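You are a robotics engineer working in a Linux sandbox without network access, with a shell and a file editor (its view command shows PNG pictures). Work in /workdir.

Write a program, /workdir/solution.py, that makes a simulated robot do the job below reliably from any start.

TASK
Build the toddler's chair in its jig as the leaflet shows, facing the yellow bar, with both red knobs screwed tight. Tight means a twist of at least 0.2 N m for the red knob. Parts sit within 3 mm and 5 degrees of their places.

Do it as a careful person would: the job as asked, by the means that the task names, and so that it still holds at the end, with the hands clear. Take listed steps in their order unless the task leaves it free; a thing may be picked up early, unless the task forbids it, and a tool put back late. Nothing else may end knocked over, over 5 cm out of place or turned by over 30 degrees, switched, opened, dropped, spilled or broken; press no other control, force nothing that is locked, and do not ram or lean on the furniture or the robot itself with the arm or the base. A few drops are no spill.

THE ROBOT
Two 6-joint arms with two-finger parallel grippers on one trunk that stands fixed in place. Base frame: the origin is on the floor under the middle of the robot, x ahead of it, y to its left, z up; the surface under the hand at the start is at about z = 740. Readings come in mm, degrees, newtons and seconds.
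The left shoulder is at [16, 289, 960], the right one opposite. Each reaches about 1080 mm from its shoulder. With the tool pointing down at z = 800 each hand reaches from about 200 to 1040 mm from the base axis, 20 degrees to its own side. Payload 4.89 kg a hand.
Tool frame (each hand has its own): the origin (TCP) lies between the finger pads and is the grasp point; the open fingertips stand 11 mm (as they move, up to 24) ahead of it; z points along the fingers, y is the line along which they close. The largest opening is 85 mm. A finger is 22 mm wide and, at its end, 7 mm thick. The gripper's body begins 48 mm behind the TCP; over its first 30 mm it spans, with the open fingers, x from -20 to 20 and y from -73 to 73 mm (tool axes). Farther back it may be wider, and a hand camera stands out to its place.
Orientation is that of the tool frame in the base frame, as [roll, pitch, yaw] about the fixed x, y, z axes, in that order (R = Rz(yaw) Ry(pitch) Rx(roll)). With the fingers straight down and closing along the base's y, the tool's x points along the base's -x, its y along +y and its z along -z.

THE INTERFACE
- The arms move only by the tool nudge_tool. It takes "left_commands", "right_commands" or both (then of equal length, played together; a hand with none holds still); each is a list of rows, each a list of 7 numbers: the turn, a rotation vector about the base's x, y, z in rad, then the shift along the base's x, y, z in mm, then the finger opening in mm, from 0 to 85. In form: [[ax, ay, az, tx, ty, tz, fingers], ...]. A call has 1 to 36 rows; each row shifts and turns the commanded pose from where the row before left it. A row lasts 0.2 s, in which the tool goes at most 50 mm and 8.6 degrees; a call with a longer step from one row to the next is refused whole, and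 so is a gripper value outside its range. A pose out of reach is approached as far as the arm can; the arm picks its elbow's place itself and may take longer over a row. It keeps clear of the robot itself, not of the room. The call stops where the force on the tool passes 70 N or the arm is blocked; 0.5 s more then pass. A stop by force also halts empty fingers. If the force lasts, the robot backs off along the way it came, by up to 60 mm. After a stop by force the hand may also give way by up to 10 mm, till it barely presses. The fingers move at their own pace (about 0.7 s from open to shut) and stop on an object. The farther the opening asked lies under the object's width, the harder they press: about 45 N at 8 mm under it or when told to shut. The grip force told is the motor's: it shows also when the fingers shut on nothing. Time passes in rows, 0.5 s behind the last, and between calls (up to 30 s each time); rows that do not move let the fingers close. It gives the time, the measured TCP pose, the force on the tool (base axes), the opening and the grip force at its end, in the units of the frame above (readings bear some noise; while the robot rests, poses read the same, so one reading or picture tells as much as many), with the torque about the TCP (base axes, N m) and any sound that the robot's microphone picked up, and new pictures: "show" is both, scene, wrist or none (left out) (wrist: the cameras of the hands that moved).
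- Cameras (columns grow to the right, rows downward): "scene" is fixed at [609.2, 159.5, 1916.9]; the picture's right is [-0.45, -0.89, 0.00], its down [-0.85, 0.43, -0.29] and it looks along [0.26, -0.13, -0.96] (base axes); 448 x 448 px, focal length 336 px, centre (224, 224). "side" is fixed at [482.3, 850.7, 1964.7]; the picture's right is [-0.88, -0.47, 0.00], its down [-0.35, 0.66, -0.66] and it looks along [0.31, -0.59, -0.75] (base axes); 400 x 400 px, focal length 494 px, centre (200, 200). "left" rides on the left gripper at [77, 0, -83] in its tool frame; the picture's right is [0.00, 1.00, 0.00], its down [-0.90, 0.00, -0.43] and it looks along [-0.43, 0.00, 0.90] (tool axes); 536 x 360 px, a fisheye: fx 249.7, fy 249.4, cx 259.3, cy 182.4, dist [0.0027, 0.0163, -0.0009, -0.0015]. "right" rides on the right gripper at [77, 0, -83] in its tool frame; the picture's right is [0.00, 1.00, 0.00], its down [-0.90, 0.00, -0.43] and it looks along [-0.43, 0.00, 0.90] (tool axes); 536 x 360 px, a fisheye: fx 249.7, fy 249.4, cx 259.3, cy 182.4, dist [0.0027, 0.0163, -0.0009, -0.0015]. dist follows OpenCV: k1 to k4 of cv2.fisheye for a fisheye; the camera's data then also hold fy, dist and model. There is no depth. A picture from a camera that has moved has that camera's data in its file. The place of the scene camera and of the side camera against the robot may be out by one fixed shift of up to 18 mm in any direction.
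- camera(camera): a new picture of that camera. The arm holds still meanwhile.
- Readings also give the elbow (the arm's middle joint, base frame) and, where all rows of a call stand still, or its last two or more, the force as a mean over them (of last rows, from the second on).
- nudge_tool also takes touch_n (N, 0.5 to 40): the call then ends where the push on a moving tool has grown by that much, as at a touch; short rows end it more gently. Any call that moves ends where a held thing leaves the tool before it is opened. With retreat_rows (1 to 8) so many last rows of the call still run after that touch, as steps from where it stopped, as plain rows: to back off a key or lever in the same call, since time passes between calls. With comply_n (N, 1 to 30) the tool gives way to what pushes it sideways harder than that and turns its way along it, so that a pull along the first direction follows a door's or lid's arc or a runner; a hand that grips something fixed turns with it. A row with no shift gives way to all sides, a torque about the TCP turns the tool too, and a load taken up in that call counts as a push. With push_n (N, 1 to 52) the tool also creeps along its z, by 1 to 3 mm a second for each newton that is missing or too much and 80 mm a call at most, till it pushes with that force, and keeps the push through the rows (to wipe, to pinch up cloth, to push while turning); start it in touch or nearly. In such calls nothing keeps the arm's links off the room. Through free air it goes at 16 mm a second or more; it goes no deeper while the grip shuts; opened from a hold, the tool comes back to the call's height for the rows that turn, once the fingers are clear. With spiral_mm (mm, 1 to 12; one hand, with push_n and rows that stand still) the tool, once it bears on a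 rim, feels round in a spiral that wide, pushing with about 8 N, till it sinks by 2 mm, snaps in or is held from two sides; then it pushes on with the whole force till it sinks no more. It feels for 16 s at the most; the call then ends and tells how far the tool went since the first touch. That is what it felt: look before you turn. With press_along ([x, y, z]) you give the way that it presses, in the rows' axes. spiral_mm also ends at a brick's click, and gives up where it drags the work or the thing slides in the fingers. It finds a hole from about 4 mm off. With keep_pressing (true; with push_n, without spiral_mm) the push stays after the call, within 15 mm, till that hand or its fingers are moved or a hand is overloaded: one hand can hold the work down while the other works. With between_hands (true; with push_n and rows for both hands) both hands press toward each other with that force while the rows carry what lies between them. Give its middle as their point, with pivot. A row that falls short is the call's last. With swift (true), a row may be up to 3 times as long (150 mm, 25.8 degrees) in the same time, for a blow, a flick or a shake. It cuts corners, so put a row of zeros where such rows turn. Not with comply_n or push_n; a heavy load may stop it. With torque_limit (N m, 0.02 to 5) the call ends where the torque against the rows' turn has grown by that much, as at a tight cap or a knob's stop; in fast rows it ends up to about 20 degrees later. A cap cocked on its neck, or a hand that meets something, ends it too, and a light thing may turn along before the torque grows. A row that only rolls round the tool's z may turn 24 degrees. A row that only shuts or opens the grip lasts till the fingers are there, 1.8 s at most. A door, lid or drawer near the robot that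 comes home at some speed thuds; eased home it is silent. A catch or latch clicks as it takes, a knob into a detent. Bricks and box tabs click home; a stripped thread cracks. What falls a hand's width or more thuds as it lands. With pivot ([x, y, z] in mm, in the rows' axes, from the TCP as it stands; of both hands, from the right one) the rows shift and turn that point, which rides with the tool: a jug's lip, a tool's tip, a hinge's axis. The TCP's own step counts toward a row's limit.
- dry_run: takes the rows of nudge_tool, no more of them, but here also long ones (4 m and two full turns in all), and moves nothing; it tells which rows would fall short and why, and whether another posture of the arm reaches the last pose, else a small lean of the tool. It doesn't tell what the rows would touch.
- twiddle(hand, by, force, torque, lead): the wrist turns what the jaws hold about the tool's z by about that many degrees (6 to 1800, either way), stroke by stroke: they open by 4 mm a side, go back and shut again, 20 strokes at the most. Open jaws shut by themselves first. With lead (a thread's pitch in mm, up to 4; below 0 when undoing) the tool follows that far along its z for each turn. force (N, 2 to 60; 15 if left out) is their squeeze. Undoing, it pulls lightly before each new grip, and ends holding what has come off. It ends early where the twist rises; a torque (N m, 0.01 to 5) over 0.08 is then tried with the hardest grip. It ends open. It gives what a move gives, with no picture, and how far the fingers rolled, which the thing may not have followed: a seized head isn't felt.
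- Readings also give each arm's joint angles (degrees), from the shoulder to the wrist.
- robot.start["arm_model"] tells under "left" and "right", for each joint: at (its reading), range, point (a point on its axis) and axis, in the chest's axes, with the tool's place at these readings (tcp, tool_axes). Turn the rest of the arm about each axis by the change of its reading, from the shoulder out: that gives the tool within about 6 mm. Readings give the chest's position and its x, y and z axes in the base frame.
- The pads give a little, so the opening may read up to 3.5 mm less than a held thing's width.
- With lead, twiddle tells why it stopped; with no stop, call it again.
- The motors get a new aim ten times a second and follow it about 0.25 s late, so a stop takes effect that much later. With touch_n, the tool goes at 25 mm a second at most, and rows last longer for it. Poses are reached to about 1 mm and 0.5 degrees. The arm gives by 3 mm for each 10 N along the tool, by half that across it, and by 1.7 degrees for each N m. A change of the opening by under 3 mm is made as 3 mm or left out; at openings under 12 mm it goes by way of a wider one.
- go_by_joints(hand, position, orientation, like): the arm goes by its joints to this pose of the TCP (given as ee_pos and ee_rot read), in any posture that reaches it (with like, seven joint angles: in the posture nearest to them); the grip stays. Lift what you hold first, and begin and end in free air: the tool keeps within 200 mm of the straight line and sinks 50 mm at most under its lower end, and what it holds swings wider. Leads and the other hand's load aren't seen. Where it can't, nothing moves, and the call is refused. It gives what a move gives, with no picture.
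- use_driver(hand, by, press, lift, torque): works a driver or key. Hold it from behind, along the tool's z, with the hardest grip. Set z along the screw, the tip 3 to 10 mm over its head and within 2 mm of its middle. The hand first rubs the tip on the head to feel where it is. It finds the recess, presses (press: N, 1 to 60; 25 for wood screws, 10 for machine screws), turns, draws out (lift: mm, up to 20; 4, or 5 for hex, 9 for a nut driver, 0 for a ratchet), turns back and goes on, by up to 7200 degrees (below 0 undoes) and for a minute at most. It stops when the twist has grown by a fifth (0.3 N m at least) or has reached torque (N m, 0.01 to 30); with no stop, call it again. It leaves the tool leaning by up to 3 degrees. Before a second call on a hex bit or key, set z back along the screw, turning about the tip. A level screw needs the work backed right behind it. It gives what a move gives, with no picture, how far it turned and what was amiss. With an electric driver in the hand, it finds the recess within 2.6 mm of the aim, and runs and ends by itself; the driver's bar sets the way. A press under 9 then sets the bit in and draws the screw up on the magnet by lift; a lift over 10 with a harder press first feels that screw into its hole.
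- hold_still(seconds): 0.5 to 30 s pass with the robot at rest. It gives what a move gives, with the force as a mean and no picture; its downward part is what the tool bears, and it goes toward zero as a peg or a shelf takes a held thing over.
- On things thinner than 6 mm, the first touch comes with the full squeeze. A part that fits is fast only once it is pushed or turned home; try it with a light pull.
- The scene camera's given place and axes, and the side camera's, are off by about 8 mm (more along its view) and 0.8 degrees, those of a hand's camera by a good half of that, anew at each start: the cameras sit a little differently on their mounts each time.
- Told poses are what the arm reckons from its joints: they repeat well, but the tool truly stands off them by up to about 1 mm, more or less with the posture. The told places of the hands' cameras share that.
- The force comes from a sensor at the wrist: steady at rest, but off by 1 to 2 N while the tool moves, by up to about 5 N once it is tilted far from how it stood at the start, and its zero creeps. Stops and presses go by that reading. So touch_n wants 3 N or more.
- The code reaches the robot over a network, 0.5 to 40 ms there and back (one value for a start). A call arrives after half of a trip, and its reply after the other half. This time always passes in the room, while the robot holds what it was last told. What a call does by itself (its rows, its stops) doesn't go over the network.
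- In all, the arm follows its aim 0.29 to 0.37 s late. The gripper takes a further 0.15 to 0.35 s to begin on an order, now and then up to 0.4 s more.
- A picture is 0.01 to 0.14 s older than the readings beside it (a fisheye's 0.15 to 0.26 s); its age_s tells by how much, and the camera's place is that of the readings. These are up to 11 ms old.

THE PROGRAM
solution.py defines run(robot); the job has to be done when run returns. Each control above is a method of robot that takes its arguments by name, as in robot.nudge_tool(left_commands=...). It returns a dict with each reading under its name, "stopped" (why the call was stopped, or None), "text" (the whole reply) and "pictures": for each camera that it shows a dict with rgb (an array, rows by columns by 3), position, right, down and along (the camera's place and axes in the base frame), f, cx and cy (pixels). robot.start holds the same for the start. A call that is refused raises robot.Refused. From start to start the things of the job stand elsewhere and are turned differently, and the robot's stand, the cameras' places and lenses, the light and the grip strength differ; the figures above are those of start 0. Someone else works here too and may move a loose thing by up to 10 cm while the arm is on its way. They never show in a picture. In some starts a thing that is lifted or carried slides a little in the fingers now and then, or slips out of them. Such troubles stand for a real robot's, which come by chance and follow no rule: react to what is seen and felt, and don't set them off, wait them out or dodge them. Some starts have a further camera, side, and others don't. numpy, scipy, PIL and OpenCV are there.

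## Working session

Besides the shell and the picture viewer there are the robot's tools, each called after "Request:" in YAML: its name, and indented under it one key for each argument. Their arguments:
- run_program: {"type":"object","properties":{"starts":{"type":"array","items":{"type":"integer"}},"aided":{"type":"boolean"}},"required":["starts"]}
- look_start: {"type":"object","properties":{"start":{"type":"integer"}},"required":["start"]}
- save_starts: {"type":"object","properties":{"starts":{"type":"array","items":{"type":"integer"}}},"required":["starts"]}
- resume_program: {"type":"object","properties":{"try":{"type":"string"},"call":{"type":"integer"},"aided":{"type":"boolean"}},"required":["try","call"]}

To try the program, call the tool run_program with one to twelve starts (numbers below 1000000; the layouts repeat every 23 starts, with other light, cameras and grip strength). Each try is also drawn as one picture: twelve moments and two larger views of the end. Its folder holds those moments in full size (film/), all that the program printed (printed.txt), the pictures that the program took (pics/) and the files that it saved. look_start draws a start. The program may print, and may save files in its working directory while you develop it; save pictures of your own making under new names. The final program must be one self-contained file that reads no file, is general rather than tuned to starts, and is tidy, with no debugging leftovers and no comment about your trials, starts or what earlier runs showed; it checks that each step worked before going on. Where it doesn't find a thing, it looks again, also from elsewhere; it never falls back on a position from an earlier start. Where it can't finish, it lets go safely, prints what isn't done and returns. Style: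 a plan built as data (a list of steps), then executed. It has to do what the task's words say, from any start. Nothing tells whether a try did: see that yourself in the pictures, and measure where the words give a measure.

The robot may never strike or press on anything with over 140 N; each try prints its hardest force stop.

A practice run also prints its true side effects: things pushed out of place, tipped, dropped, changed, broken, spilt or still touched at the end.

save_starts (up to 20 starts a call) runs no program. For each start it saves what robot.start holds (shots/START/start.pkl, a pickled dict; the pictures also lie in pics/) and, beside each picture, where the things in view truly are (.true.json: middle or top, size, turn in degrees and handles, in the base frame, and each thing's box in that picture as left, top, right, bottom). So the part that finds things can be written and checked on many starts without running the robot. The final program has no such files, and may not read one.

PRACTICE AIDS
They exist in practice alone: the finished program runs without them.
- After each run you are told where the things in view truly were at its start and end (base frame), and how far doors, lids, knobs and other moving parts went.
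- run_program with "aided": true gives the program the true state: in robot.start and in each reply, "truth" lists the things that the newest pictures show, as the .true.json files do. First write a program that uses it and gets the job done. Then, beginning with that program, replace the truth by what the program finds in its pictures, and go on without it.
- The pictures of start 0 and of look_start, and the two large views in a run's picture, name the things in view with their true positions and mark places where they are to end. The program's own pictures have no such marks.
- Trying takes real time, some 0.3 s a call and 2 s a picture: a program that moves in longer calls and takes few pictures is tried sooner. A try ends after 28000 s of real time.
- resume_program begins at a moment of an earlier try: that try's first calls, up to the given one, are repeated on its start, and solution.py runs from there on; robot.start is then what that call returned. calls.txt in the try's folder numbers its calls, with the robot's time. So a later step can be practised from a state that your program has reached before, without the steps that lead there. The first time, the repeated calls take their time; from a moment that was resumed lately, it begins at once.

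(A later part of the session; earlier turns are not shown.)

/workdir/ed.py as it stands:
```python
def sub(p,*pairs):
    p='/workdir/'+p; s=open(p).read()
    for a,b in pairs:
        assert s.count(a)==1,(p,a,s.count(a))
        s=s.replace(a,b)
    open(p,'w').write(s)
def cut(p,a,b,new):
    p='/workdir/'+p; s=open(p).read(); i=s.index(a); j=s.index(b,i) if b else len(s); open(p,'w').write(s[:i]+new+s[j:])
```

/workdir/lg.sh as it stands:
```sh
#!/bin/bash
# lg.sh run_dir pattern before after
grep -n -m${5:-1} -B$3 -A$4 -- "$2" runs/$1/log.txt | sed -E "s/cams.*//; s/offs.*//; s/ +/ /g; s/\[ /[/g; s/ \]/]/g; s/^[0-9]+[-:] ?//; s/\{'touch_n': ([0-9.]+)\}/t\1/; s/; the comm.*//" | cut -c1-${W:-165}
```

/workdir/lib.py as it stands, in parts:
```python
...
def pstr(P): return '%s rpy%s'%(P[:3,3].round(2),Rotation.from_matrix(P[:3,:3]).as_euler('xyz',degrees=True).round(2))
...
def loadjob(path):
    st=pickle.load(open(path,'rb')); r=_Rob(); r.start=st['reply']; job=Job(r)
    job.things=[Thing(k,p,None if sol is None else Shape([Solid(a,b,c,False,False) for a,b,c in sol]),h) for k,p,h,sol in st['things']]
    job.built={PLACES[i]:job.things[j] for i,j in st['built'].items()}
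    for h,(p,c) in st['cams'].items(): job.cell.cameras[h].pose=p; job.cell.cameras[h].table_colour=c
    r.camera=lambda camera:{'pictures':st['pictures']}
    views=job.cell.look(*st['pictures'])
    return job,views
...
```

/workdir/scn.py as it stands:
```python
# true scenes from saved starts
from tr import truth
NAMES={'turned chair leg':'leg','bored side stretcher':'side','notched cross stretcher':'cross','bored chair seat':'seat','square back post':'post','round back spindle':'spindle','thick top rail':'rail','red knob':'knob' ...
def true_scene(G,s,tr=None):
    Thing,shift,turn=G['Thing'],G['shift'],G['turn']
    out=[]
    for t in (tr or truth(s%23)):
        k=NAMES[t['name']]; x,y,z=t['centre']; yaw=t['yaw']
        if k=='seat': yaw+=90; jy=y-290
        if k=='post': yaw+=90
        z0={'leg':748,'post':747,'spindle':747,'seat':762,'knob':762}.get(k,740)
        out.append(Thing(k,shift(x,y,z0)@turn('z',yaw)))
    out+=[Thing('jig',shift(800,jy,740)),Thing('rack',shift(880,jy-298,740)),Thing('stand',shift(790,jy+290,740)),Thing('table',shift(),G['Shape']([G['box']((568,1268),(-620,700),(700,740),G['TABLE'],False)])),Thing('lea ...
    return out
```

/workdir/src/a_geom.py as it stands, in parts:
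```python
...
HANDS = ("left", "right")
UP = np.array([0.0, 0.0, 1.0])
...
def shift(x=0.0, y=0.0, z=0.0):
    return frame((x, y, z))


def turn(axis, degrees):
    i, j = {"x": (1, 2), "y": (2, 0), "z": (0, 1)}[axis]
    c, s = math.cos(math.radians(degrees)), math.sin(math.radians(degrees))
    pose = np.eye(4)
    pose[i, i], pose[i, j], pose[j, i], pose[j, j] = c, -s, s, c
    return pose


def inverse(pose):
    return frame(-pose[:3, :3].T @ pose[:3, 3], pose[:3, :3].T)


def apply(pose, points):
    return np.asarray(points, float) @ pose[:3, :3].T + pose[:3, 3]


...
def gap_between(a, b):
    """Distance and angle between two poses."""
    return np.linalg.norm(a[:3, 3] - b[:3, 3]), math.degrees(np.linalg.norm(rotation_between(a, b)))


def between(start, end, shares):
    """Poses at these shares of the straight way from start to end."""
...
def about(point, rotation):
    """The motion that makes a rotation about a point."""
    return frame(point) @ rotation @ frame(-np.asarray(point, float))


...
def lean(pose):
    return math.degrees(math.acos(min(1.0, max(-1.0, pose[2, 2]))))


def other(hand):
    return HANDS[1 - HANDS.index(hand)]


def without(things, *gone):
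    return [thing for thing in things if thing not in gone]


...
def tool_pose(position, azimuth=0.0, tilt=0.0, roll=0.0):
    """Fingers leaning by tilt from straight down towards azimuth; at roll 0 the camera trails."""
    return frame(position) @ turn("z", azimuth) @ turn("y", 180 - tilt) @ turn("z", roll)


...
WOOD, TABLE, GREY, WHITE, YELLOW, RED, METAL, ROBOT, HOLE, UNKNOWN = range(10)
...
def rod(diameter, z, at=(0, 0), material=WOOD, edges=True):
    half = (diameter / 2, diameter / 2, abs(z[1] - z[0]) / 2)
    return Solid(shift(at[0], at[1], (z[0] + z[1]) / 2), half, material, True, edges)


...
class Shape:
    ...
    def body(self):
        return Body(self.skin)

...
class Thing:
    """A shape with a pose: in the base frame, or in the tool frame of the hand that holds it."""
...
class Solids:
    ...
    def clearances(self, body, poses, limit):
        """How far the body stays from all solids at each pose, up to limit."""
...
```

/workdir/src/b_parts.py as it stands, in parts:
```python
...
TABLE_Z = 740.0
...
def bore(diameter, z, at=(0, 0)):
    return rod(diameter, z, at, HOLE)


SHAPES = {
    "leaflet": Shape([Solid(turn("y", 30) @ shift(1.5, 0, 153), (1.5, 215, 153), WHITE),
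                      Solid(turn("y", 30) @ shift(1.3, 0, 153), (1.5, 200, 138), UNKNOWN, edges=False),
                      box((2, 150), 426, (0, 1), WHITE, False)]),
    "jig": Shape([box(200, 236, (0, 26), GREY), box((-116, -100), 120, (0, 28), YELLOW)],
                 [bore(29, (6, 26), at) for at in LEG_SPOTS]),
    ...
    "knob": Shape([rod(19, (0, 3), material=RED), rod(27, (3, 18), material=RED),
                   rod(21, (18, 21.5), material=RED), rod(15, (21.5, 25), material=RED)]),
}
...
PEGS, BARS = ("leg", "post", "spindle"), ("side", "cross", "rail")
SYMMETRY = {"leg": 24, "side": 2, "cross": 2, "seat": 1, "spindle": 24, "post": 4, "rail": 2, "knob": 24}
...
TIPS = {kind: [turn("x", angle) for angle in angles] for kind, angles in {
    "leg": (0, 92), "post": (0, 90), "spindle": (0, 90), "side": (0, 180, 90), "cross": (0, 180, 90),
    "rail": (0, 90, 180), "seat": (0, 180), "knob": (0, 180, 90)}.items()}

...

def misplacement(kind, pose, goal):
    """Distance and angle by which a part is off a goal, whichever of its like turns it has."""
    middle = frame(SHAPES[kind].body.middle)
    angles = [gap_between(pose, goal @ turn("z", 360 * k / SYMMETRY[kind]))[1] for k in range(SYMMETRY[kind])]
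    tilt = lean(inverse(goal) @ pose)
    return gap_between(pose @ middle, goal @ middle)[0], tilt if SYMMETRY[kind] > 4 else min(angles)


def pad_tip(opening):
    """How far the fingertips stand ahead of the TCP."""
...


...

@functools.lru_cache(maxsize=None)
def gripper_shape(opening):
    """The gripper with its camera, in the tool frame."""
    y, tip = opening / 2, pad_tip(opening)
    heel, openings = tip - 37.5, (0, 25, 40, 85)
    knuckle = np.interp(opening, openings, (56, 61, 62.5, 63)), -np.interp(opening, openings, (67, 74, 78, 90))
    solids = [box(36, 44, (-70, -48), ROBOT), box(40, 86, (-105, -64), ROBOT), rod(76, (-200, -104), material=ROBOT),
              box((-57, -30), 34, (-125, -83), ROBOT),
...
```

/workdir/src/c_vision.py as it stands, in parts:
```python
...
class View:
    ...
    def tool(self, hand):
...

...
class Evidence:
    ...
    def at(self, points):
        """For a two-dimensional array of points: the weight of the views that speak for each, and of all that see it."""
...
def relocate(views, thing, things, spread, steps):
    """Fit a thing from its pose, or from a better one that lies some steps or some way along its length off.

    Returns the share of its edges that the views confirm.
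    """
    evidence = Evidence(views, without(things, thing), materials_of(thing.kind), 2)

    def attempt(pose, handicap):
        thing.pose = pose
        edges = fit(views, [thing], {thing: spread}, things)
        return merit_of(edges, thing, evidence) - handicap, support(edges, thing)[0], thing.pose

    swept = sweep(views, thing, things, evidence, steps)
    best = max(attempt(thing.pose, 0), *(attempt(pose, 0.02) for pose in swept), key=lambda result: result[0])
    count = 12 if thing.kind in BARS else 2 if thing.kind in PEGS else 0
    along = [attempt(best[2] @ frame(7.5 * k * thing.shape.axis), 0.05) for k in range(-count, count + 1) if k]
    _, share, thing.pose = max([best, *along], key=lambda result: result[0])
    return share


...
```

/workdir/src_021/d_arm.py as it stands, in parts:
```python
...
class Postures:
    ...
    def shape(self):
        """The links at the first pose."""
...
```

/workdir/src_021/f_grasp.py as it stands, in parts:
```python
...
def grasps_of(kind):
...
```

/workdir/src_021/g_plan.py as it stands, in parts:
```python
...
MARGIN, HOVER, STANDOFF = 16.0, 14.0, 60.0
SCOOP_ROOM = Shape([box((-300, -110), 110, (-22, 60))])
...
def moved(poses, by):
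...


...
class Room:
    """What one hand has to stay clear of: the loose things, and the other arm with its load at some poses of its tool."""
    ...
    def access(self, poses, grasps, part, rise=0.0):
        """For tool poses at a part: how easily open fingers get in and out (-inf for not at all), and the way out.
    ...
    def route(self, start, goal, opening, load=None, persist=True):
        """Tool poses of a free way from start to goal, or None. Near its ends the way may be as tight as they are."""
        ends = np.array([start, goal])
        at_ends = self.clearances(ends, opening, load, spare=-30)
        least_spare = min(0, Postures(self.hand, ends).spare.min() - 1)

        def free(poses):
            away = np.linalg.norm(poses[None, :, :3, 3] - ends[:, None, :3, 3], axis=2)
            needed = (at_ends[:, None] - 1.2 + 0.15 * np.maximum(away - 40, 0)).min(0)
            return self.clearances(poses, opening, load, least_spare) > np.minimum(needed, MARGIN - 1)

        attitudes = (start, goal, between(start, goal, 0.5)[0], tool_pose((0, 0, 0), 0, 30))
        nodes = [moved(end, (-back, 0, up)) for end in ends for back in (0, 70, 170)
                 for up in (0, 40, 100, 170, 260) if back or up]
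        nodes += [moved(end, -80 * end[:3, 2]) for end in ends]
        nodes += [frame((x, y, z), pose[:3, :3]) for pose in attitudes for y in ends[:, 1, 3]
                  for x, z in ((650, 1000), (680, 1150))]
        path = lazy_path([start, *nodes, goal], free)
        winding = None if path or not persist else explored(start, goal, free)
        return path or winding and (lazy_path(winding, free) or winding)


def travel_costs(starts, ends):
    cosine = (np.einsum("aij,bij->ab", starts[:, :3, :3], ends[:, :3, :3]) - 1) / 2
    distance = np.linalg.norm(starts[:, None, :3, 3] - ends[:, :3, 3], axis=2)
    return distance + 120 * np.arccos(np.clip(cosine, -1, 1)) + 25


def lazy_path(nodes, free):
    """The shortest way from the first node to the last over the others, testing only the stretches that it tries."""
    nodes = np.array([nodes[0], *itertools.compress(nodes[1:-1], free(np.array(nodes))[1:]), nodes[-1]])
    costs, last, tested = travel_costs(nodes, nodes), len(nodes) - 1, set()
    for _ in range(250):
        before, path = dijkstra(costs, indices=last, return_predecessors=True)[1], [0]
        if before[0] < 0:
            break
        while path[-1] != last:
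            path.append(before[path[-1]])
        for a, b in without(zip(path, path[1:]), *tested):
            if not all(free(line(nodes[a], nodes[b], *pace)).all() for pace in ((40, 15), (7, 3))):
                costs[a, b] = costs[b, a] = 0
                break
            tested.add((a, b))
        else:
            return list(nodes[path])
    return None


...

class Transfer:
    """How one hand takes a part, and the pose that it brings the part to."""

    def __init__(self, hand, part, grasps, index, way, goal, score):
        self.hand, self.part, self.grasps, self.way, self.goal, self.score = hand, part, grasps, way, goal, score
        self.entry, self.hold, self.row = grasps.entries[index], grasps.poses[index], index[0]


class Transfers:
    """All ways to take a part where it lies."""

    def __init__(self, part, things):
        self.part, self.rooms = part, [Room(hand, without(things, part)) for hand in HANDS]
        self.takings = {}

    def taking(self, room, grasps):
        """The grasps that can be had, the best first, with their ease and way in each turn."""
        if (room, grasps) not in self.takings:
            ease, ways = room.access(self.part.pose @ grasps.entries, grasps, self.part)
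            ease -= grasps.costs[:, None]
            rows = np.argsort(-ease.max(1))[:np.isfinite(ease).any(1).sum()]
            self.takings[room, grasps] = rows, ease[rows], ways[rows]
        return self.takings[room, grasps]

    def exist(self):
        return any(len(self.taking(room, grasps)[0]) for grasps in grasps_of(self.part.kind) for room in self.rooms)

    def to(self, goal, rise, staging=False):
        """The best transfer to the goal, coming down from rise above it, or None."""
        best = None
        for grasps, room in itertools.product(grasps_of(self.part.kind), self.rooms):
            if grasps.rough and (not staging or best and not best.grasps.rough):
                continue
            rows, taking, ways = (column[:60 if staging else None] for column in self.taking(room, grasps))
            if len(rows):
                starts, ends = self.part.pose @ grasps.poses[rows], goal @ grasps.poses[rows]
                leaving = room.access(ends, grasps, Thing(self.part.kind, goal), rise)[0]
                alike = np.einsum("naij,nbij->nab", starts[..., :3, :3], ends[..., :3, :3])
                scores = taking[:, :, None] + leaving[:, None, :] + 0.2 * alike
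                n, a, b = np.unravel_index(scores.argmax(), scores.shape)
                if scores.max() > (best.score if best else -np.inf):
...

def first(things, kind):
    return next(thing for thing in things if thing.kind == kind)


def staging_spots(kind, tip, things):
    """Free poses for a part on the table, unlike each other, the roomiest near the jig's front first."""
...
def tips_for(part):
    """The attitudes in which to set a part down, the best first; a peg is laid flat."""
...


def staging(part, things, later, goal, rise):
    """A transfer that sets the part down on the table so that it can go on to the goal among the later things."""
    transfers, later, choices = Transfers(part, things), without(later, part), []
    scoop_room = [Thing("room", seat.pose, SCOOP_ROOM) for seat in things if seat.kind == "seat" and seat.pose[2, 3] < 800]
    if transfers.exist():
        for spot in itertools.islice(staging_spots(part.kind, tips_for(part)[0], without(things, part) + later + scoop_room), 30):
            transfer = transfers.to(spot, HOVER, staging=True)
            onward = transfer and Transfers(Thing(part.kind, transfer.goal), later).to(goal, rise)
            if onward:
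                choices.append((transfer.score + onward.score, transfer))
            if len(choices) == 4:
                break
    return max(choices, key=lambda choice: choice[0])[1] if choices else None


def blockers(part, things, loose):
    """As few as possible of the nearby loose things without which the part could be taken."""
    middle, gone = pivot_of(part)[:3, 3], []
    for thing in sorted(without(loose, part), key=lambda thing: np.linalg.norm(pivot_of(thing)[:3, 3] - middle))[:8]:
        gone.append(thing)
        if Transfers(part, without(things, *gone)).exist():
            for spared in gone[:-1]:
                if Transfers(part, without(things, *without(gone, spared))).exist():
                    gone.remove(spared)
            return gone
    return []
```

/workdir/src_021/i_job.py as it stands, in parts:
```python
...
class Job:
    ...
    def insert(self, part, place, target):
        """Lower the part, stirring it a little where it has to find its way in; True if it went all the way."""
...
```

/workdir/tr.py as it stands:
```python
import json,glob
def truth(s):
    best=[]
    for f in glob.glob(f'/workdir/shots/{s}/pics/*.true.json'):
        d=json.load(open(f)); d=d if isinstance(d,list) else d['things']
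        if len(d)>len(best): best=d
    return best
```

```bash
cd /workdir && ./lg.sh 021_start4 "MISHAP" 12 3 2; cat > t/pa.py <<'E'
from lib import *
import sys
job,views=loadjob(sorted(f for f in glob.glob('runs/021_start4/look*.pkl') if int(f[-8:-4])<=324)[-1])
part=next(t for t in job.things if t.hand); hand=part.hand
print(part.kind,hand,pstr(inverse(part.pose)),pstr(job.cell.tool(hand)))
room, grasps = Room(hand, without(job.things, part)), grasps_of(part.kind)[0]
spins = np.array([turn("z", 360 * k / SYMMETRY[part.kind]) for k in range(SYMMETRY[part.kind])])
for tip in TIPS[part.kind]:
  for spot in itertools.islice(staging_spots(part.kind, tip, job.things), 5):
    P=moved(spot,14*UP)@spins@inverse(part.pose)
    print(pstr(spot),room.clearances(P,grasps.width).round(0))
E
./py t/pa.py
```

```text
look0203 ('left', 'right')
gauge cross ['0.45/195', '0.45/188'] vs home [7. 0.6 23.] rpy[0.1 -7.3 -0.4] hold [10.2 -0.8 34.3] rpy[-179.7 22.5 0.4] 
#204 481s l 6 [801.6 55.5 861.5] rpy[179.8 22.5 89.9] dev [0.2 0.6 -0.3] [-0.18 0.01 -0.52] F [0.0, 0.3, -1.3] T [-0.09, 0.01, 0.05] g 24.1 
look0206 ('left', 'right')
gauge cross ['0.56/198', '0.52/213'] vs home [7.4 -0.8 33.1] rpy[-0. 5.5 -0.] hold [14.9 -0.2 28.6] rpy[180. 17. -0.1] 
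#207 484s l 5 [800.4 44.3 858.] rpy[179.9 17. 90.4] dev [-0.4 -0.8 0.] [0.02 0.07 0.45] F [-0.3, 0.7, -0.5] T [-0.11, -0.02, 0.04] g 24.1 
look0209 ('left', 'right')
gauge cross ['0.59/206', '0.47/185'] vs home [18.3 0.4 28.5] rpy[-0.2 -4.3 1.3] hold [33.7 -0.2 24.5] rpy[179.5 21.3 -0.9] 
#210 487s l 5 [800.1 29.3 861.4] rpy[180. 21.2 89.] dev [-0.3 0.7 0.2] [0.1 -0.09 -0.18] F [-0.3, 0.3, -1.4] T [-0.09, -0.02, 0.05] g 24.1 
look0212 ('left', 'right')
gauge cross ['0.63/216', '0.63/211'] vs home [11.3 -0.1 32.] rpy[0.3 6.8 -1.1] hold [42.7 -0.6 19.3] rpy[-179.9 14.3 0.1] 
#213 489s l 6 [800.6 13.6 855.2] rpy[179.6 14.3 89.9] dev [0.2 -0.7 -0.1] [0.1 -0.06 -0.08] F [-0.6, 0.9, -1.2] T [-0.16, -0.07, 0.05] g 24.1 
MISHAP the cross does not stay over its place
STEP clear the hands call 213 real 596 cpu 68 
#215 498s r 27 [559.9 -479.8 1119.6] rpy[179.8 9.9 179.8] dev [-0.1 0.2 -0.4] [0.2 0.1 -0.17] F [-0.1, 0.5, 0.2] T [-0.05, -0.01, -0.01] g 85.3 
#216 501s l 8 [800.7 13.6 955.2] rpy[179.7 14.4 89.9] dev [0.1 -0.1 0.] [0. 0.1 -0.02] F [-0.4, 0.3, -1.3] T [-0.09, -0.04, 0.04] g 24.1 
--
look0315 ('left', 'right')
gauge spindle ['0.87/211', '0.75/224'] vs home [-0.5 -0.6 31.3] rpy[-0. -0. -0.4] hold [85. 0.2 76.3] rpy[162.9 -47.6 -157.5] 
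#316 712s r 3 [897.2 97.2 1023.9] rpy[180. 49.9 -165.3] dev [-0.4 -0.6 -0.] [-0.02 -0.03 -0.] F [0.4, 1.0, 0.6] T [-0.02, 0.11, -0.06] g 17.3 
look0318 ('left', 'right')
gauge spindle ['0.90/207', '0.75/255'] vs home [-0.2 -0. 13.9] rpy[0.3 -0. -0.4] hold [96.4 0.5 86.3] rpy[163.2 -47.6 -157.4] 
#319 715s r 4 [897.8 98.1 1039.8] rpy[180. 49.9 -165.3] dev [0.3 0.1 0.8] [0.34 -0.02 0.] F [0.1, 1.0, 0.1] T [0.0, 0.04, -0.11] g 17.3 
look0321 ('left', 'right')
gauge spindle ['0.70/226', '0.63/257'] vs home [-0.1 0.6 39.1] rpy[0.2 0.3 -0.3] hold [89.5 0.4 80.] rpy[163. -47.9 -157.3] 
#322 717s r 3 [896.8 98.4 1028.7] rpy[-179.5 50.2 -164.3] dev [-0.5 0.5 -1.] [-0.06 -0.12 0.62] F [-0.2, 1.5, 0.8] T [-0.07, 0.09, -0.14] g 17.3 
look0324 ('left', 'right')
gauge spindle ['0.87/213', '0.70/254'] vs home [0.3 0.3 33.9] rpy[-0.4 -0.4 0.3] hold [84.9 -0.3 76.6] rpy[162.8 -47.5 -157.5] 
#325 719s r 3 [897.8 96.8 1024.7] rpy[180. 49.9 -164.8] dev [0.4 -0.6 0.9] [-0.16 -0.07 -0.12] F [0.0, 1.2, 0.7] T [-0.06, 0.1, -0.11] g 17.3 
MISHAP the spindle does not stay over its place
STEP clear the hands call 325 real 822 cpu 95 
#327 728s l 27 [559.7 480.4 1119.8] rpy[-179.8 10.1 -179.5] dev [-0.3 0.4 -0.2] [-0.2 -0.1 0.47] F [-0.3, 0.2, -0.4] T [-0.01, -0.01, 0.01] g 85.3 
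MISHAP there is no place to put the spindle down
spindle right [ -3.8   -1.08 119.97] rpy[-179.72   50.1  -164.78] [ 896.8   98.4 1028.7] rpy[-179.5   50.2 -164.3]
[ 654.87 -105.    740.  ] rpy[0. 0. 0.] [  16.   16.   16.   16.   16.   16.   16.   16.   16.   12.   -0. -999. -999. -999.   -7.   -7.   -6.   -6.    4.   16.   16.   16.   16.   16.]
[ 734.87 -140.    740.  ] rpy[0. 0. 0.] [  16.   16.   16.   16.   16.   16.   16.   16.   16.   16. -999. -999. -999. -999. -999. -999.   -7.   -7.   -7.    2.    0.    2.    6.   16.]
[ 674.87 -210.    740.  ] rpy[0. 0. 0.] [  16.   16.   16.   16.   16.   16.   16.   16.   16.   16. -999. -999. -999. -999.   16.   10.    2.    8.   16.   16.   16.   16.   16.   16.]
[634.87   0.   740.  ] rpy[0. 0. 0.] [  16.   16.   16.   16.   16.    7.   -1.   -3.   -4.   -7.   -7.   -7. -999. -999. -999. -999.   -1.    7.   16.   16.   16.   16.   16.   16.]
[ 754.87 -245.    740.  ] rpy[0. 0. 0.] [  16.   16.   16.   16.   16.   16.   16.   16.   16.   16. -999. -999. -999. -999. -999.   16.   16.   16.   16.   16.   16.   16.   16.   16.]
[654.87 -85.   748.84] rpy[90.  0.  0.] [-999. -999. -999. -999. -999.  -57.  -58. -999. -999. -999.  -61.  -45.  -20.  -10.   -4.   -4.   -2.    1.   -2.   -4.   -5.   -9.  -20. -999.]
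[ 669.89 -132.12  748.84] rpy[90.  0. 30.] [-999. -999.  -63. -999. -999. -999. -999. -999. -999. -999. -999. -999. -999. -999.  -38.  -23.   -2.    1.   -2.   -4.   -5.  -10. -999. -999.]
[ 734.87 -120.    748.84] rpy[90.  0.  0.] [-999. -999. -999. -999. -999. -999. -999. -999. -999. -999. -999. -999. -999.  -10.   -4.   -4.   -2.    1.   -2.   -4.   -5.  -10.  -20.  -20.]
[ 739.89 -166.99  748.84] rpy[ 90.   0. -30.] [-999. -999. -999. -999. -999. -999.  -57.  -56.  -39.  -63.  -61.  -23.  -20.  -10.   -4.   -4.   -2.    1.   -2.   -4.   -5.  -10.  -20. -999.]
[ 674.87 -190.    748.84] rpy[90.  0.  0.] [-999. -999. -999. -999.  -47.  -58. -999. -999. -999. -999. -999.  -23.  -20.  -10.   -4.   -4.   -2.    1.   -2.   -4.   -5.  -10.  -20. -999.]
```

```bash
cd /workdir && ls -t t | head -40 && cat scn.py && grep -l "staging" t/*.py | xargs ls -t | head -3
```

```text
pa.py
k2.py
v3.py
b2.py
v2.py
b4.py
b3.py
b1.py
v1.py
g3.py
l1.py
f7.py
f6.py
f5.py
f4.py
f3.py
g2.py
g1.py
s2.py
s1.py
k1.py
r1.py
p4.py
p3.py
p1.py
a2.py
p2.py
a1.py
f2.py
f1.py
col.pkl
col.py
m1.py
# true scenes from saved starts
from tr import truth
NAMES={'turned chair leg':'leg','bored side stretcher':'side','notched cross stretcher':'cross','bored chair seat':'seat','square back post':'post','round back spindle':'spindle','thick top rail':'rail','red knob':'knob'}
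def true_scene(G,s,tr=None):
    Thing,shift,turn=G['Thing'],G['shift'],G['turn']
    out=[]
    for t in (tr or truth(s%23)):
        k=NAMES[t['name']]; x,y,z=t['centre']; yaw=t['yaw']
        if k=='seat': yaw+=90; jy=y-290
        if k=='post': yaw+=90
        z0={'leg':748,'post':747,'spindle':747,'seat':762,'knob':762}.get(k,740)
        out.append(Thing(k,shift(x,y,z0)@turn('z',yaw)))
    out+=[Thing('jig',shift(800,jy,740)),Thing('rack',shift(880,jy-298,740)),Thing('stand',shift(790,jy+290,740)),Thing('table',shift(),G['Shape']([G['box']((568,1268),(-620,700),(700,740),G['TABLE'],False)])),Thing('leaflet',shift(1085.6,jy+385,740))]
    return out
t/pa.py
t/p4.py
```

```bash
cd /workdir && cat t/p4.py; cat t/k2.py; cat trk.py; cat t/v2.py
```

```text
from lib import *
import sys
STEPS=[('leg',shift(x,y,6),20) for x,y in LEG_SPOTS]+[('side',shift(0,y,56),100) for y in(85,-85)]+[('cross',shift(0,0,56)@turn('z',90),16),('seat',shift(10,0,149),7)]+[('spindle',shift(101,y,141),15) for y in SPINDLE_Y]+[('post',shift(101,y,141),15) for y in POST_Y]+[('rail',shift(101,0,306)@turn('z',90),42)]+[('knob',shift(101,y,346),6) for y in POST_Y]
def ts(P):
    z=P[:3,2]; return 'az%d t%d'%(math.degrees(math.atan2(z[1],z[0])),math.degrees(math.acos(min(1,-z[2]))))
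def ps(P): return '(%d,%d,%d)'%(*P[:2,3],heading(P))
for s in map(int,sys.argv[1:]):
    things=true_scene(s); jig=first(things,'jig'); done=[]; t=time.time(); out=[]
    def stage(p,k,early):
        kind,home,entry=STEPS[k]; goal=jig.pose@home
        earlier={x[0] for x in STEPS[:k]}-{kind}
        later=[x for x in things if x.kind not in earlier or x in done]+[Thing(a,jig.pose@b) for a,b,_ in STEPS[len(done):k]] if early else things
        if early and Transfers(p,later).to(goal,entry+HOVER): return
        tr=staging(p,things,later,lambda x:Transfers(x,without(later,p)).to(goal,entry+HOVER))
        if tr: out.append('[%s%s>%s%s%s]'%(kind,ps(p.pose),tr.hand[0],'~' if tr.grasps.rough else '',ps(tr.goal))); p.pose=tr.goal; return True
        out.append('[%s%s NO %s]'%(kind,ps(p.pose),[x.kind for x in blockers(p,things,[x for x in things if x.kind in KIT and x not in done])]))
    for p in things:
        if p.kind in BARS: stage(p,[x[0] for x in STEPS].index(p.kind),True)
    for k,(kind,home,entry) in enumerate(STEPS):
        best=None; goal=jig.pose@home; cands=sorted([x for x in things if x.kind==kind and x not in done],key=lambda x:np.linalg.norm((x.pose-goal)[:2,3]))
        for again in (0,1):
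            for p in cands:
                TT=Transfers(p,things); best=TT.to(goal,entry+HOVER)
                if best: break
            if best or again or not any(stage(p,k,False) for p in cands): break
        if best: out.append(best.hand[0] if kind not in('rail','seat') else '%s:%s%.1f(%s)'%(kind,best.hand[0],best.score,ts(best.goal@best.hold)))
        else: out.append(kind.upper())
        p.pose=goal@shift(z={'seat':-9,'knob':-6}.get(kind,0)); done.append(p)
    print(s,int(jig.pose[1,3]),' '.join(out),'%.0fs'%(time.time()-t),flush=True)
from lib import *
import sys
run=sys.argv[1]; a,b=int(sys.argv[2]),int(sys.argv[3]); c=np.array(eval(sys.argv[4])); ims=[]
for f in sorted(glob.glob(f'runs/{run}/look*.pkl')):
    if a<=int(f[-8:-4])<=b:
        job,views=loadjob(f)
        for v in views:
            p=v.project(c); d=np.linalg.norm(v.eye()[:3,3]-c); r=int(max(14,float(sys.argv[5])*250/d))
            if v.covers(p): ims.append(overlay(v,[],110/r,[int(p[0]-r),int(p[1]-r),int(p[0]+r),int(p[1]+r)],'%s %d'%(f[-8:-4],d)))
tile(ims[:12],6)
import pickle,sys,glob
run,name=sys.argv[1:3]; a,b=(int(x) for x in sys.argv[3:5]) if len(sys.argv)>3 else (0,9999)
last=None
for f in sorted(glob.glob(f'runs/{run}/look*.pkl')):
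    n=int(f[-8:-4])
    if a<=n<=b:
        st=pickle.load(open(f,'rb'))
        s=' '.join('%s y%d t%d'%([int(c) for c in t['centre']],t['yaw'],t['tilt']) for t in st['reply'].get('truth',[]) if name in t['name'])
        if s!=last and s: print(n,s)
        last=s or last
from lib import *
import sys
ims=[]
for f in sys.argv[1:]:
    job,views=loadjob('runs/'+f.split(':')[0]+'/look%04d.pkl'%int(f.split(':')[1]))
    part=next(t for t in job.things if t.hand)
    place=min([p for p in PLACES if p.kind==part.kind and p not in job.built],key=lambda p:np.linalg.norm((job.home(p)-views[0].pose_of(part))[:2,3]))
    free={o:TOOL_SPREADS for o in views[0].offsets.values()}
    fit(views,job.marks(place),free,job.things,(5,3)); E=fit(views,[part],{part:HOLD_SPREADS},job.things)
    for v in views:
        c=v.project(apply(v.pose_of(part),(0,0,10))); ims.append(overlay(v,E,5,[int(c[0]-35),int(c[1]-35),int(c[0]+35),int(c[1]+35)],f))
tile(ims,4)
```

```bash
cd /workdir && cat > src/f_grasp.py <<'E'


# ---------------------------------------------------------------------------
# Grasps: tool poses in the frame of a part
# ---------------------------------------------------------------------------

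class Grasps:
    """Grasps across one width, each in all turns that the part's symmetry allows.

    rated holds (cost, pose), and the entry where the fingers come in at another pose than they hold the part at.
    Only those that fit are firm enough to put the part in its place. A rough grasp turns the part in the fingers
    as they shut; a scoop slides one finger under the part and lifts it before they shut.
    """

    def __init__(self, kind, width, opening, rated, fits=True, style="plain"):
        self.width, self.opening, self.fits, self.style = width, opening, fits, style
        self.poses, self.entries = (np.array([spins(kind) @ row[column] for row in rated]) for column in (1, -1))
        self.costs = np.array([row[0] for row in rated], float)


def by_tips(point, width, tilt, roll):
    """The tool, leaning along x, with the lowest corners of its pads at the height of the point."""
    tips = np.add(point, 11 * abs(math.sin(math.radians(tilt))) * UP)
    return tool_pose(tips, 0, tilt, roll) @ shift(z=-pad_tip(width))


def peg_grasps(kind, width, heights, best_tilt, fits=True):
    """Deep in the fingers, or so shallow that the tips clear a table on which the peg lies."""
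    rated, tilts = [], (30, 40, 50, 60, 75, 90) if fits else range(30, 151, 20)
    for (rank, z), tilt, roll in itertools.product(enumerate(heights), tilts, (0, 180)):
        cost, pose = 0.3 * rank + abs(tilt - best_tilt) / 30 + roll / 150, tool_pose((0, 0, z), 0, tilt, roll)
        corner = width / 2 - 2.3 - 11 * abs(math.cos(math.radians(tilt)))
        rated += [(cost, pose @ shift(z=-6)), (cost + 1.5, shift(corner) @ pose @ shift(z=-pad_tip(width)))]
    return Grasps(kind, width, round(width) + 14, rated, fits)


def bar_grasps(kind, places, fits=True):
    """Across a bar's width or its height, from either face."""
    _, width, height = np.ptp(SHAPES[kind].skin, axis=0)
    for across, deep, rolls in ((width, height, (0, 180)), (height, width, (90, 270))):
        rated = [(abs(x) / 30 + abs(tilt) / 60 + flip / 900 + (roll > 0), about((0, 0, height / 2), turn("x", roll))
                  @ by_tips((x, 0, (height - deep) / 2 + 2.5), across, tilt, flip))
                 for x, tilt, flip, roll in itertools.product(places, (0, 15, 30, 45, 55, 64), (0, 180), rolls)]
        yield Grasps(kind, across, round(across) + 16, rated, fits)


def rough_grasps(kind, places):
    """Grasps that lean sideways over a bar that is too far off for others."""
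    _, width, height = np.ptp(SHAPES[kind].skin, axis=0)
    rated, opening = [], round(width) + 18
    for x, tilt, flip, side, leaning, skew in itertools.product(
            places, (0, 20, 40, 55), (0, 180), (-1, 1), (6, 10, 13, 17, 21, 28, 35), (0, 12)):
        pose = turn("z", side * skew) @ turn("x", side * leaning) @ tool_pose((0, 0, 0), 0, tilt, flip)
        corners = apply(pose, [(u, v * (gap / 2 + thick), pad_tip(gap)) for gap, thick in ((width, 0), (opening, 7))
                               for v in (-1, 1) for u in (-11, 11)])
        pads = corners[:4].reshape(2, 2, 3)
        middle, rise = pads[np.arange(2), pads[..., 2].argmin(1)], 1.8 - corners[:, 2].min()
        if middle[:, 2].max() + rise < height - 3.5 and (tilt or not skew):
            rated.append((2 + abs(x) / 80 + tilt / 100 + leaning / 10 + skew / 12,
                          by_tips((x, 0, middle[:, 2].mean() + rise), width, tilt, flip),
                          shift(x - pads[..., 0].mean(), -middle[:, 1].mean(), rise) @ pose))
    return Grasps(kind, width, opening, rated, fits=False, style="rough")


# How the tool holds the seat at its front edge, comes in under that edge and lifts it.
SEAT_HOLD, SCOOP_ENTRY = tool_pose((-113, 0, 8), 0, 90, 90), tool_pose((-102, 0, 17.5), 0, 64, 90)
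SCOOP_LIFT = shift(5, 0, 45) @ about((-113, 0, 0.5), turn("y", -12)) @ SCOOP_ENTRY
ROLLS = (turn("z", 0), turn("z", 180))


def seat_grasps():
    """At the middle of any edge, from either face."""
    edges = [(quarters % 2 + (quarters == 2) + face / 90,
              about((0, 0, 8), turn("x", face)) @ turn("z", 90 * quarters) @ shift(-6 * (quarters % 2)))
             for quarters in range(4) for face in (0, 180)]
    return [Grasps("seat", 16, 40, [(cost, edge @ SEAT_HOLD @ roll, edge @ SCOOP_ENTRY @ roll)
                                    for cost, edge in edges for roll in ROLLS], style="scoop"),
            Grasps("seat", 16, 40, [(cost, edge @ SEAT_HOLD @ roll) for cost, edge in edges[::2] for roll in ROLLS])]


def knob_grasps():
    """Deep ones for a knob that stands upright, which also serve to turn it, and shallower ones from all round."""
    upright = [(abs(tilt - 53) / 15, by_tips((4 + 11 * math.cos(math.radians(tilt)), 0, 2.2), 27, tilt, 0))
               for tilt in (45, 53, 60, 66)]
    others = [(2.5 + abs(tilt - 60) / 60 + roll / 150 - depth / 10,
               tool_pose((0, 0, z), 0, tilt, roll) @ shift(z=depth - pad_tip(27)))
              for tilt, roll, z, depth in itertools.product(range(15, 181, 15), (0, 180), (8.5, 12), (4.5, 7.5))]
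    return [Grasps("knob", 27, 39, upright), Grasps("knob", 27, 39, others)]


@functools.lru_cache(maxsize=None)
def grasps_of(kind):
    if kind in BARS:
        near, far = {"side": ((24, 45), (70,)), "cross": ((0, 30, 55), (102, 111)), "rail": ((0, 22, 45), (70, 100))}[kind]
        near, far = (sorted({sign * x for x in places for sign in (-1, 1)}) for places in (near, far))
        return [*bar_grasps(kind, near), *bar_grasps(kind, far, fits=False), rough_grasps(kind, near + far)]
    if kind == "leg":
        return [peg_grasps(kind, 22, (116, 98), 40), peg_grasps(kind, 22, (68, 92, 116), 90, fits=False),
                peg_grasps(kind, 28, (36, 14), 90, fits=False)]
    if kind == "post":
        return [peg_grasps(kind, 22, (146, 128), 50), peg_grasps(kind, 22, (90, 62, 118, 34, 146), 90, fits=False)]
    if kind == "spindle":
        return [peg_grasps(kind, 17.6, (112, 135), 50), peg_grasps(kind, 17.6, (90, 62, 118, 35, 145), 90, fits=False)]
    return seat_grasps() if kind == "seat" else knob_grasps()
E
cat > /tmp/e1.py <<'E'
import sys; sys.path.insert(0,'/workdir')
from ed import *
sub('src/b_parts.py',
('''rod(21, (18, 21.5), material=RED), rod(15, (21.5, 25), material=RED)]),''',
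 '''rod(21, (18, 21.5), material=RED), rod(15, (21.5, 25), material=RED)], [bore(14, (0, 3))]),'''),
('"knob": (0, 180, 90)','"knob": (0, 180, 139, 90)'),
('''def misplacement(kind, pose, goal):''','''@functools.lru_cache(maxsize=None)
def spins(kind):
    """The turns about its z that leave a part as it is."""
    return np.array([turn("z", 360 * k / SYMMETRY[kind]) for k in range(SYMMETRY[kind])])


def misplacement(kind, pose, goal):'''),
('''    angles = [gap_between(pose, goal @ turn("z", 360 * k / SYMMETRY[kind]))[1] for k in range(SYMMETRY[kind])]
    tilt = lean(inverse(goal) @ pose)
    return gap_between(pose @ middle, goal @ middle)[0], tilt if SYMMETRY[kind] > 4 else min(angles)
''','''    is_round = SYMMETRY[kind] > 4
    angle = lean(inverse(goal) @ pose) if is_round else min(gap_between(pose, goal @ spin)[1] for spin in spins(kind))
    return gap_between(pose @ middle, goal @ middle)[0], angle
'''))
sub('src/c_vision.py',
('''    count = 12 if thing.kind in BARS else 2 if thing.kind in PEGS else 0
''','''    can_slide = thing.hand or abs(thing.pose[2, :3] @ thing.shape.axis) < 0.5
    count = 0 if not can_slide else 12 if thing.kind in BARS else 2 if thing.kind in PEGS else 0
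'''))
sub('src/g_plan.py',
('''    cosine = (np.einsum("aij,bij->ab", starts[:, :3, :3], ends[:, :3, :3]) - 1) / 2
    distance = np.linalg.norm(starts[:, None, :3, 3] - ends[:, :3, 3], axis=2)
    return distance + 120 * np.arccos(np.clip(cosine, -1, 1)) + 25
''','''    """Infinite for about half a turn, of which it is not clear which way round it goes."""
    angle = np.arccos(np.clip((np.einsum("aij,bij->ab", starts[:, :3, :3], ends[:, :3, :3]) - 1) / 2, -1, 1))
    distance = np.linalg.norm(starts[:, None, :3, 3] - ends[:, :3, 3], axis=2)
    return np.where(angle < 2.95, distance + 120 * angle + 25, np.inf)
'''),
('''        attitudes = (start, goal, between(start, goal, 0.5)[0], tool_pose((0, 0, 0), 0, 30))
''','''        halfway = between(start, goal, 0.5)[0]
        attitudes = (start, goal, halfway, halfway @ ROLLS[1], tool_pose((0, 0, 0), 0, 30))
'''),
('costs[a, b] = costs[b, a] = 0','costs[a, b] = costs[b, a] = np.inf'))
cut('src/g_plan.py','class Transfer:','def first(things','''class Transfer:
    """How one hand takes a part at a pose, where it brings it, and the transfer that holds it out to that hand."""

    def __init__(self, hand, part, pose, grasps, index, way, goal, score, source=None):
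        self.hand, self.part, self.pose, self.grasps, self.way = hand, part, pose, grasps, way
        self.entry, self.hold, self.row = grasps.entries[index], grasps.poses[index], index[0]
        self.goal, self.score, self.source = goal, score, source


class Transfers:
    """All ways to take a part where it lies, or where a source holds it out."""

    def __init__(self, part, things, source=None):
        self.part, self.things, self.source, self.takings = part, without(things, part), source, {}
        self.rooms = {hand: Room(hand, self.things) for hand in HANDS}
        self.pose, self.taking_rooms = part.pose, self.rooms
        if source:
            taker, tool = other(source.hand), source.goal @ source.hold
            room = Room(taker, self.things, [tool, tool @ shift(z=-STANDOFF)], source.grasps.opening)
            self.pose, self.taking_rooms = source.goal, {taker: room}

    def choices(self, *styles):
        return [(hand, grasps) for grasps in grasps_of(self.part.kind) for hand in self.taking_rooms
                if grasps.style in styles]

    def taking(self, hand, grasps):
        """The grasps that can be had, the best first, with their ease and way in each turn."""
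        if (hand, grasps) not in self.takings:
            ease, ways = self.taking_rooms[hand].access(self.pose @ grasps.entries, grasps, Thing(self.part.kind, self.pose))
            ease -= grasps.costs[:, None]
            rows = np.argsort(-ease.max(1))[:np.isfinite(ease).any(1).sum()]
            self.takings[hand, grasps] = rows, ease[rows], ways[rows]
        return self.takings[hand, grasps]

    def exist(self):
        return any(len(self.taking(*choice)[0]) for choice in self.choices("plain", "scoop", "rough"))

    def by(self, hand, grasps, goal, rise, most=None):
        """The best transfer with the most so many best of these grasps, or None."""
        rows, taking, ways = (column[:most] for column in self.taking(hand, grasps))
        starts, ends = self.pose @ grasps.poses[rows], goal @ grasps.poses[rows]
        leaving = self.rooms[hand].access(ends, grasps, Thing(self.part.kind, goal), rise)[0]
        alike = np.einsum("naij,nbij->nab", starts[..., :3, :3], ends[..., :3, :3])
        scores = taking[:, :, None] + leaving[:, None, :] + 0.2 * alike
        if not np.isfinite(scores).any():
            return None
        n, a, b = np.unravel_index(scores.argmax(), scores.shape)
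        spun = ends[n, b] @ inverse(grasps.poses[rows[n], a])
        return Transfer(hand, self.part, self.pose, grasps, (rows[n], a), ways[n, a], spun, scores.max(), self.source)

    def to_place(self, goal, rise):
        """The best transfer that is fit to put the part in at the goal, coming down from rise above it, or None."""
        choices = self.choices("plain") if self.source else self.choices("plain", "scoop")
        return best_of(self.by(hand, grasps, goal, rise) for hand, grasps in choices if grasps.fits)

    def to_table(self, spot):
        return (best_of(self.by(*choice, spot, HOVER, 60) for choice in self.choices("plain"))
                or best_of(self.by(*choice, spot, HOVER, 60) for choice in self.choices("rough")))

    def offers(self):
        """Transfers, picked at random, that hold the part out over the table towards the other hand."""
        rng, middle = np.random.default_rng(0), self.part.shape.body.middle
        choices = [choice for choice in self.choices("plain", "scoop") if len(self.taking(*choice)[0])]
        for _ in range(1500 if choices else 0):
            hand, grasps = choices[rng.integers(len(choices))]
            rows, ease, ways = self.taking(hand, grasps)
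            n = int(len(rows) * rng.random() ** 2)
            index, attitude = (rows[n], ease[n].argmax()), rng.uniform((0, 20, -180), (110, 110, 180))
            shown = tool_pose((0, 0, 0), attitude[0] * (-1 if hand == "left" else 1), *attitude[1:]) @ inverse(grasps.poses[index])
            shown = moved(shown, rng.uniform((670, -250, 930), (760, 250, 1120)) - apply(shown, middle))
            tools = shown @ grasps.poses[index] @ np.array([shift(), shift(z=-STANDOFF)])
            load = Thing(self.part.kind, inverse(grasps.poses[index]))
            if self.rooms[hand].clearances(tools, grasps.opening, load, spare=30).min() >= MARGIN:
                yield Transfer(hand, self.part, self.pose, grasps, index, ways[n, index[1]], shown, ease[n].max())

    def by_both_hands(self, goal, rise):
        """A transfer to a place for which one hand passes the part to the other, or None."""
        onward = (Transfers(self.part, self.things, offer).to_place(goal, rise) for offer in self.offers())
        found = itertools.islice(filter(None, itertools.islice(onward, 250)), 12)
        return max(found, key=lambda transfer: transfer.score + transfer.source.score, default=None)


def best_of(transfers):
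    return max(filter(None, transfers), key=lambda transfer: transfer.score, default=None)


''')
cut('src/g_plan.py','def staging(part','def blockers(','''def staging(part, things, later, onward):
    """A transfer that sets the part down on the table, clear of the later things too, or None.

    onward gives the transfer, if any, by which the part would go on from such a spot.
    """
    transfers, choices = Transfers(part, things), []
    seats = [seat for seat in things if seat.kind == "seat" and seat.pose[2, 3] < TABLE_Z + 60]
    taken = without(things + later, part) + [Thing("room", seat.pose, SCOOP_ROOM) for seat in seats]
    for tip in tips_for(part) if transfers.exist() and part.kind != "seat" else ():
        for spot in itertools.islice(staging_spots(part.kind, tip, taken), 30):
            transfer = transfers.to_table(spot)
            following = transfer and onward(Transfers(Thing(part.kind, transfer.goal), without(later, part)))
            if following:
                choices.append((transfer.score + following.score, transfer))
            if len(choices) == 4:
                break
        if choices:
            return max(choices, key=lambda choice: choice[0])[1]
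    return None


''')
E
python /tmp/e1.py
```

```text
(no output)
```

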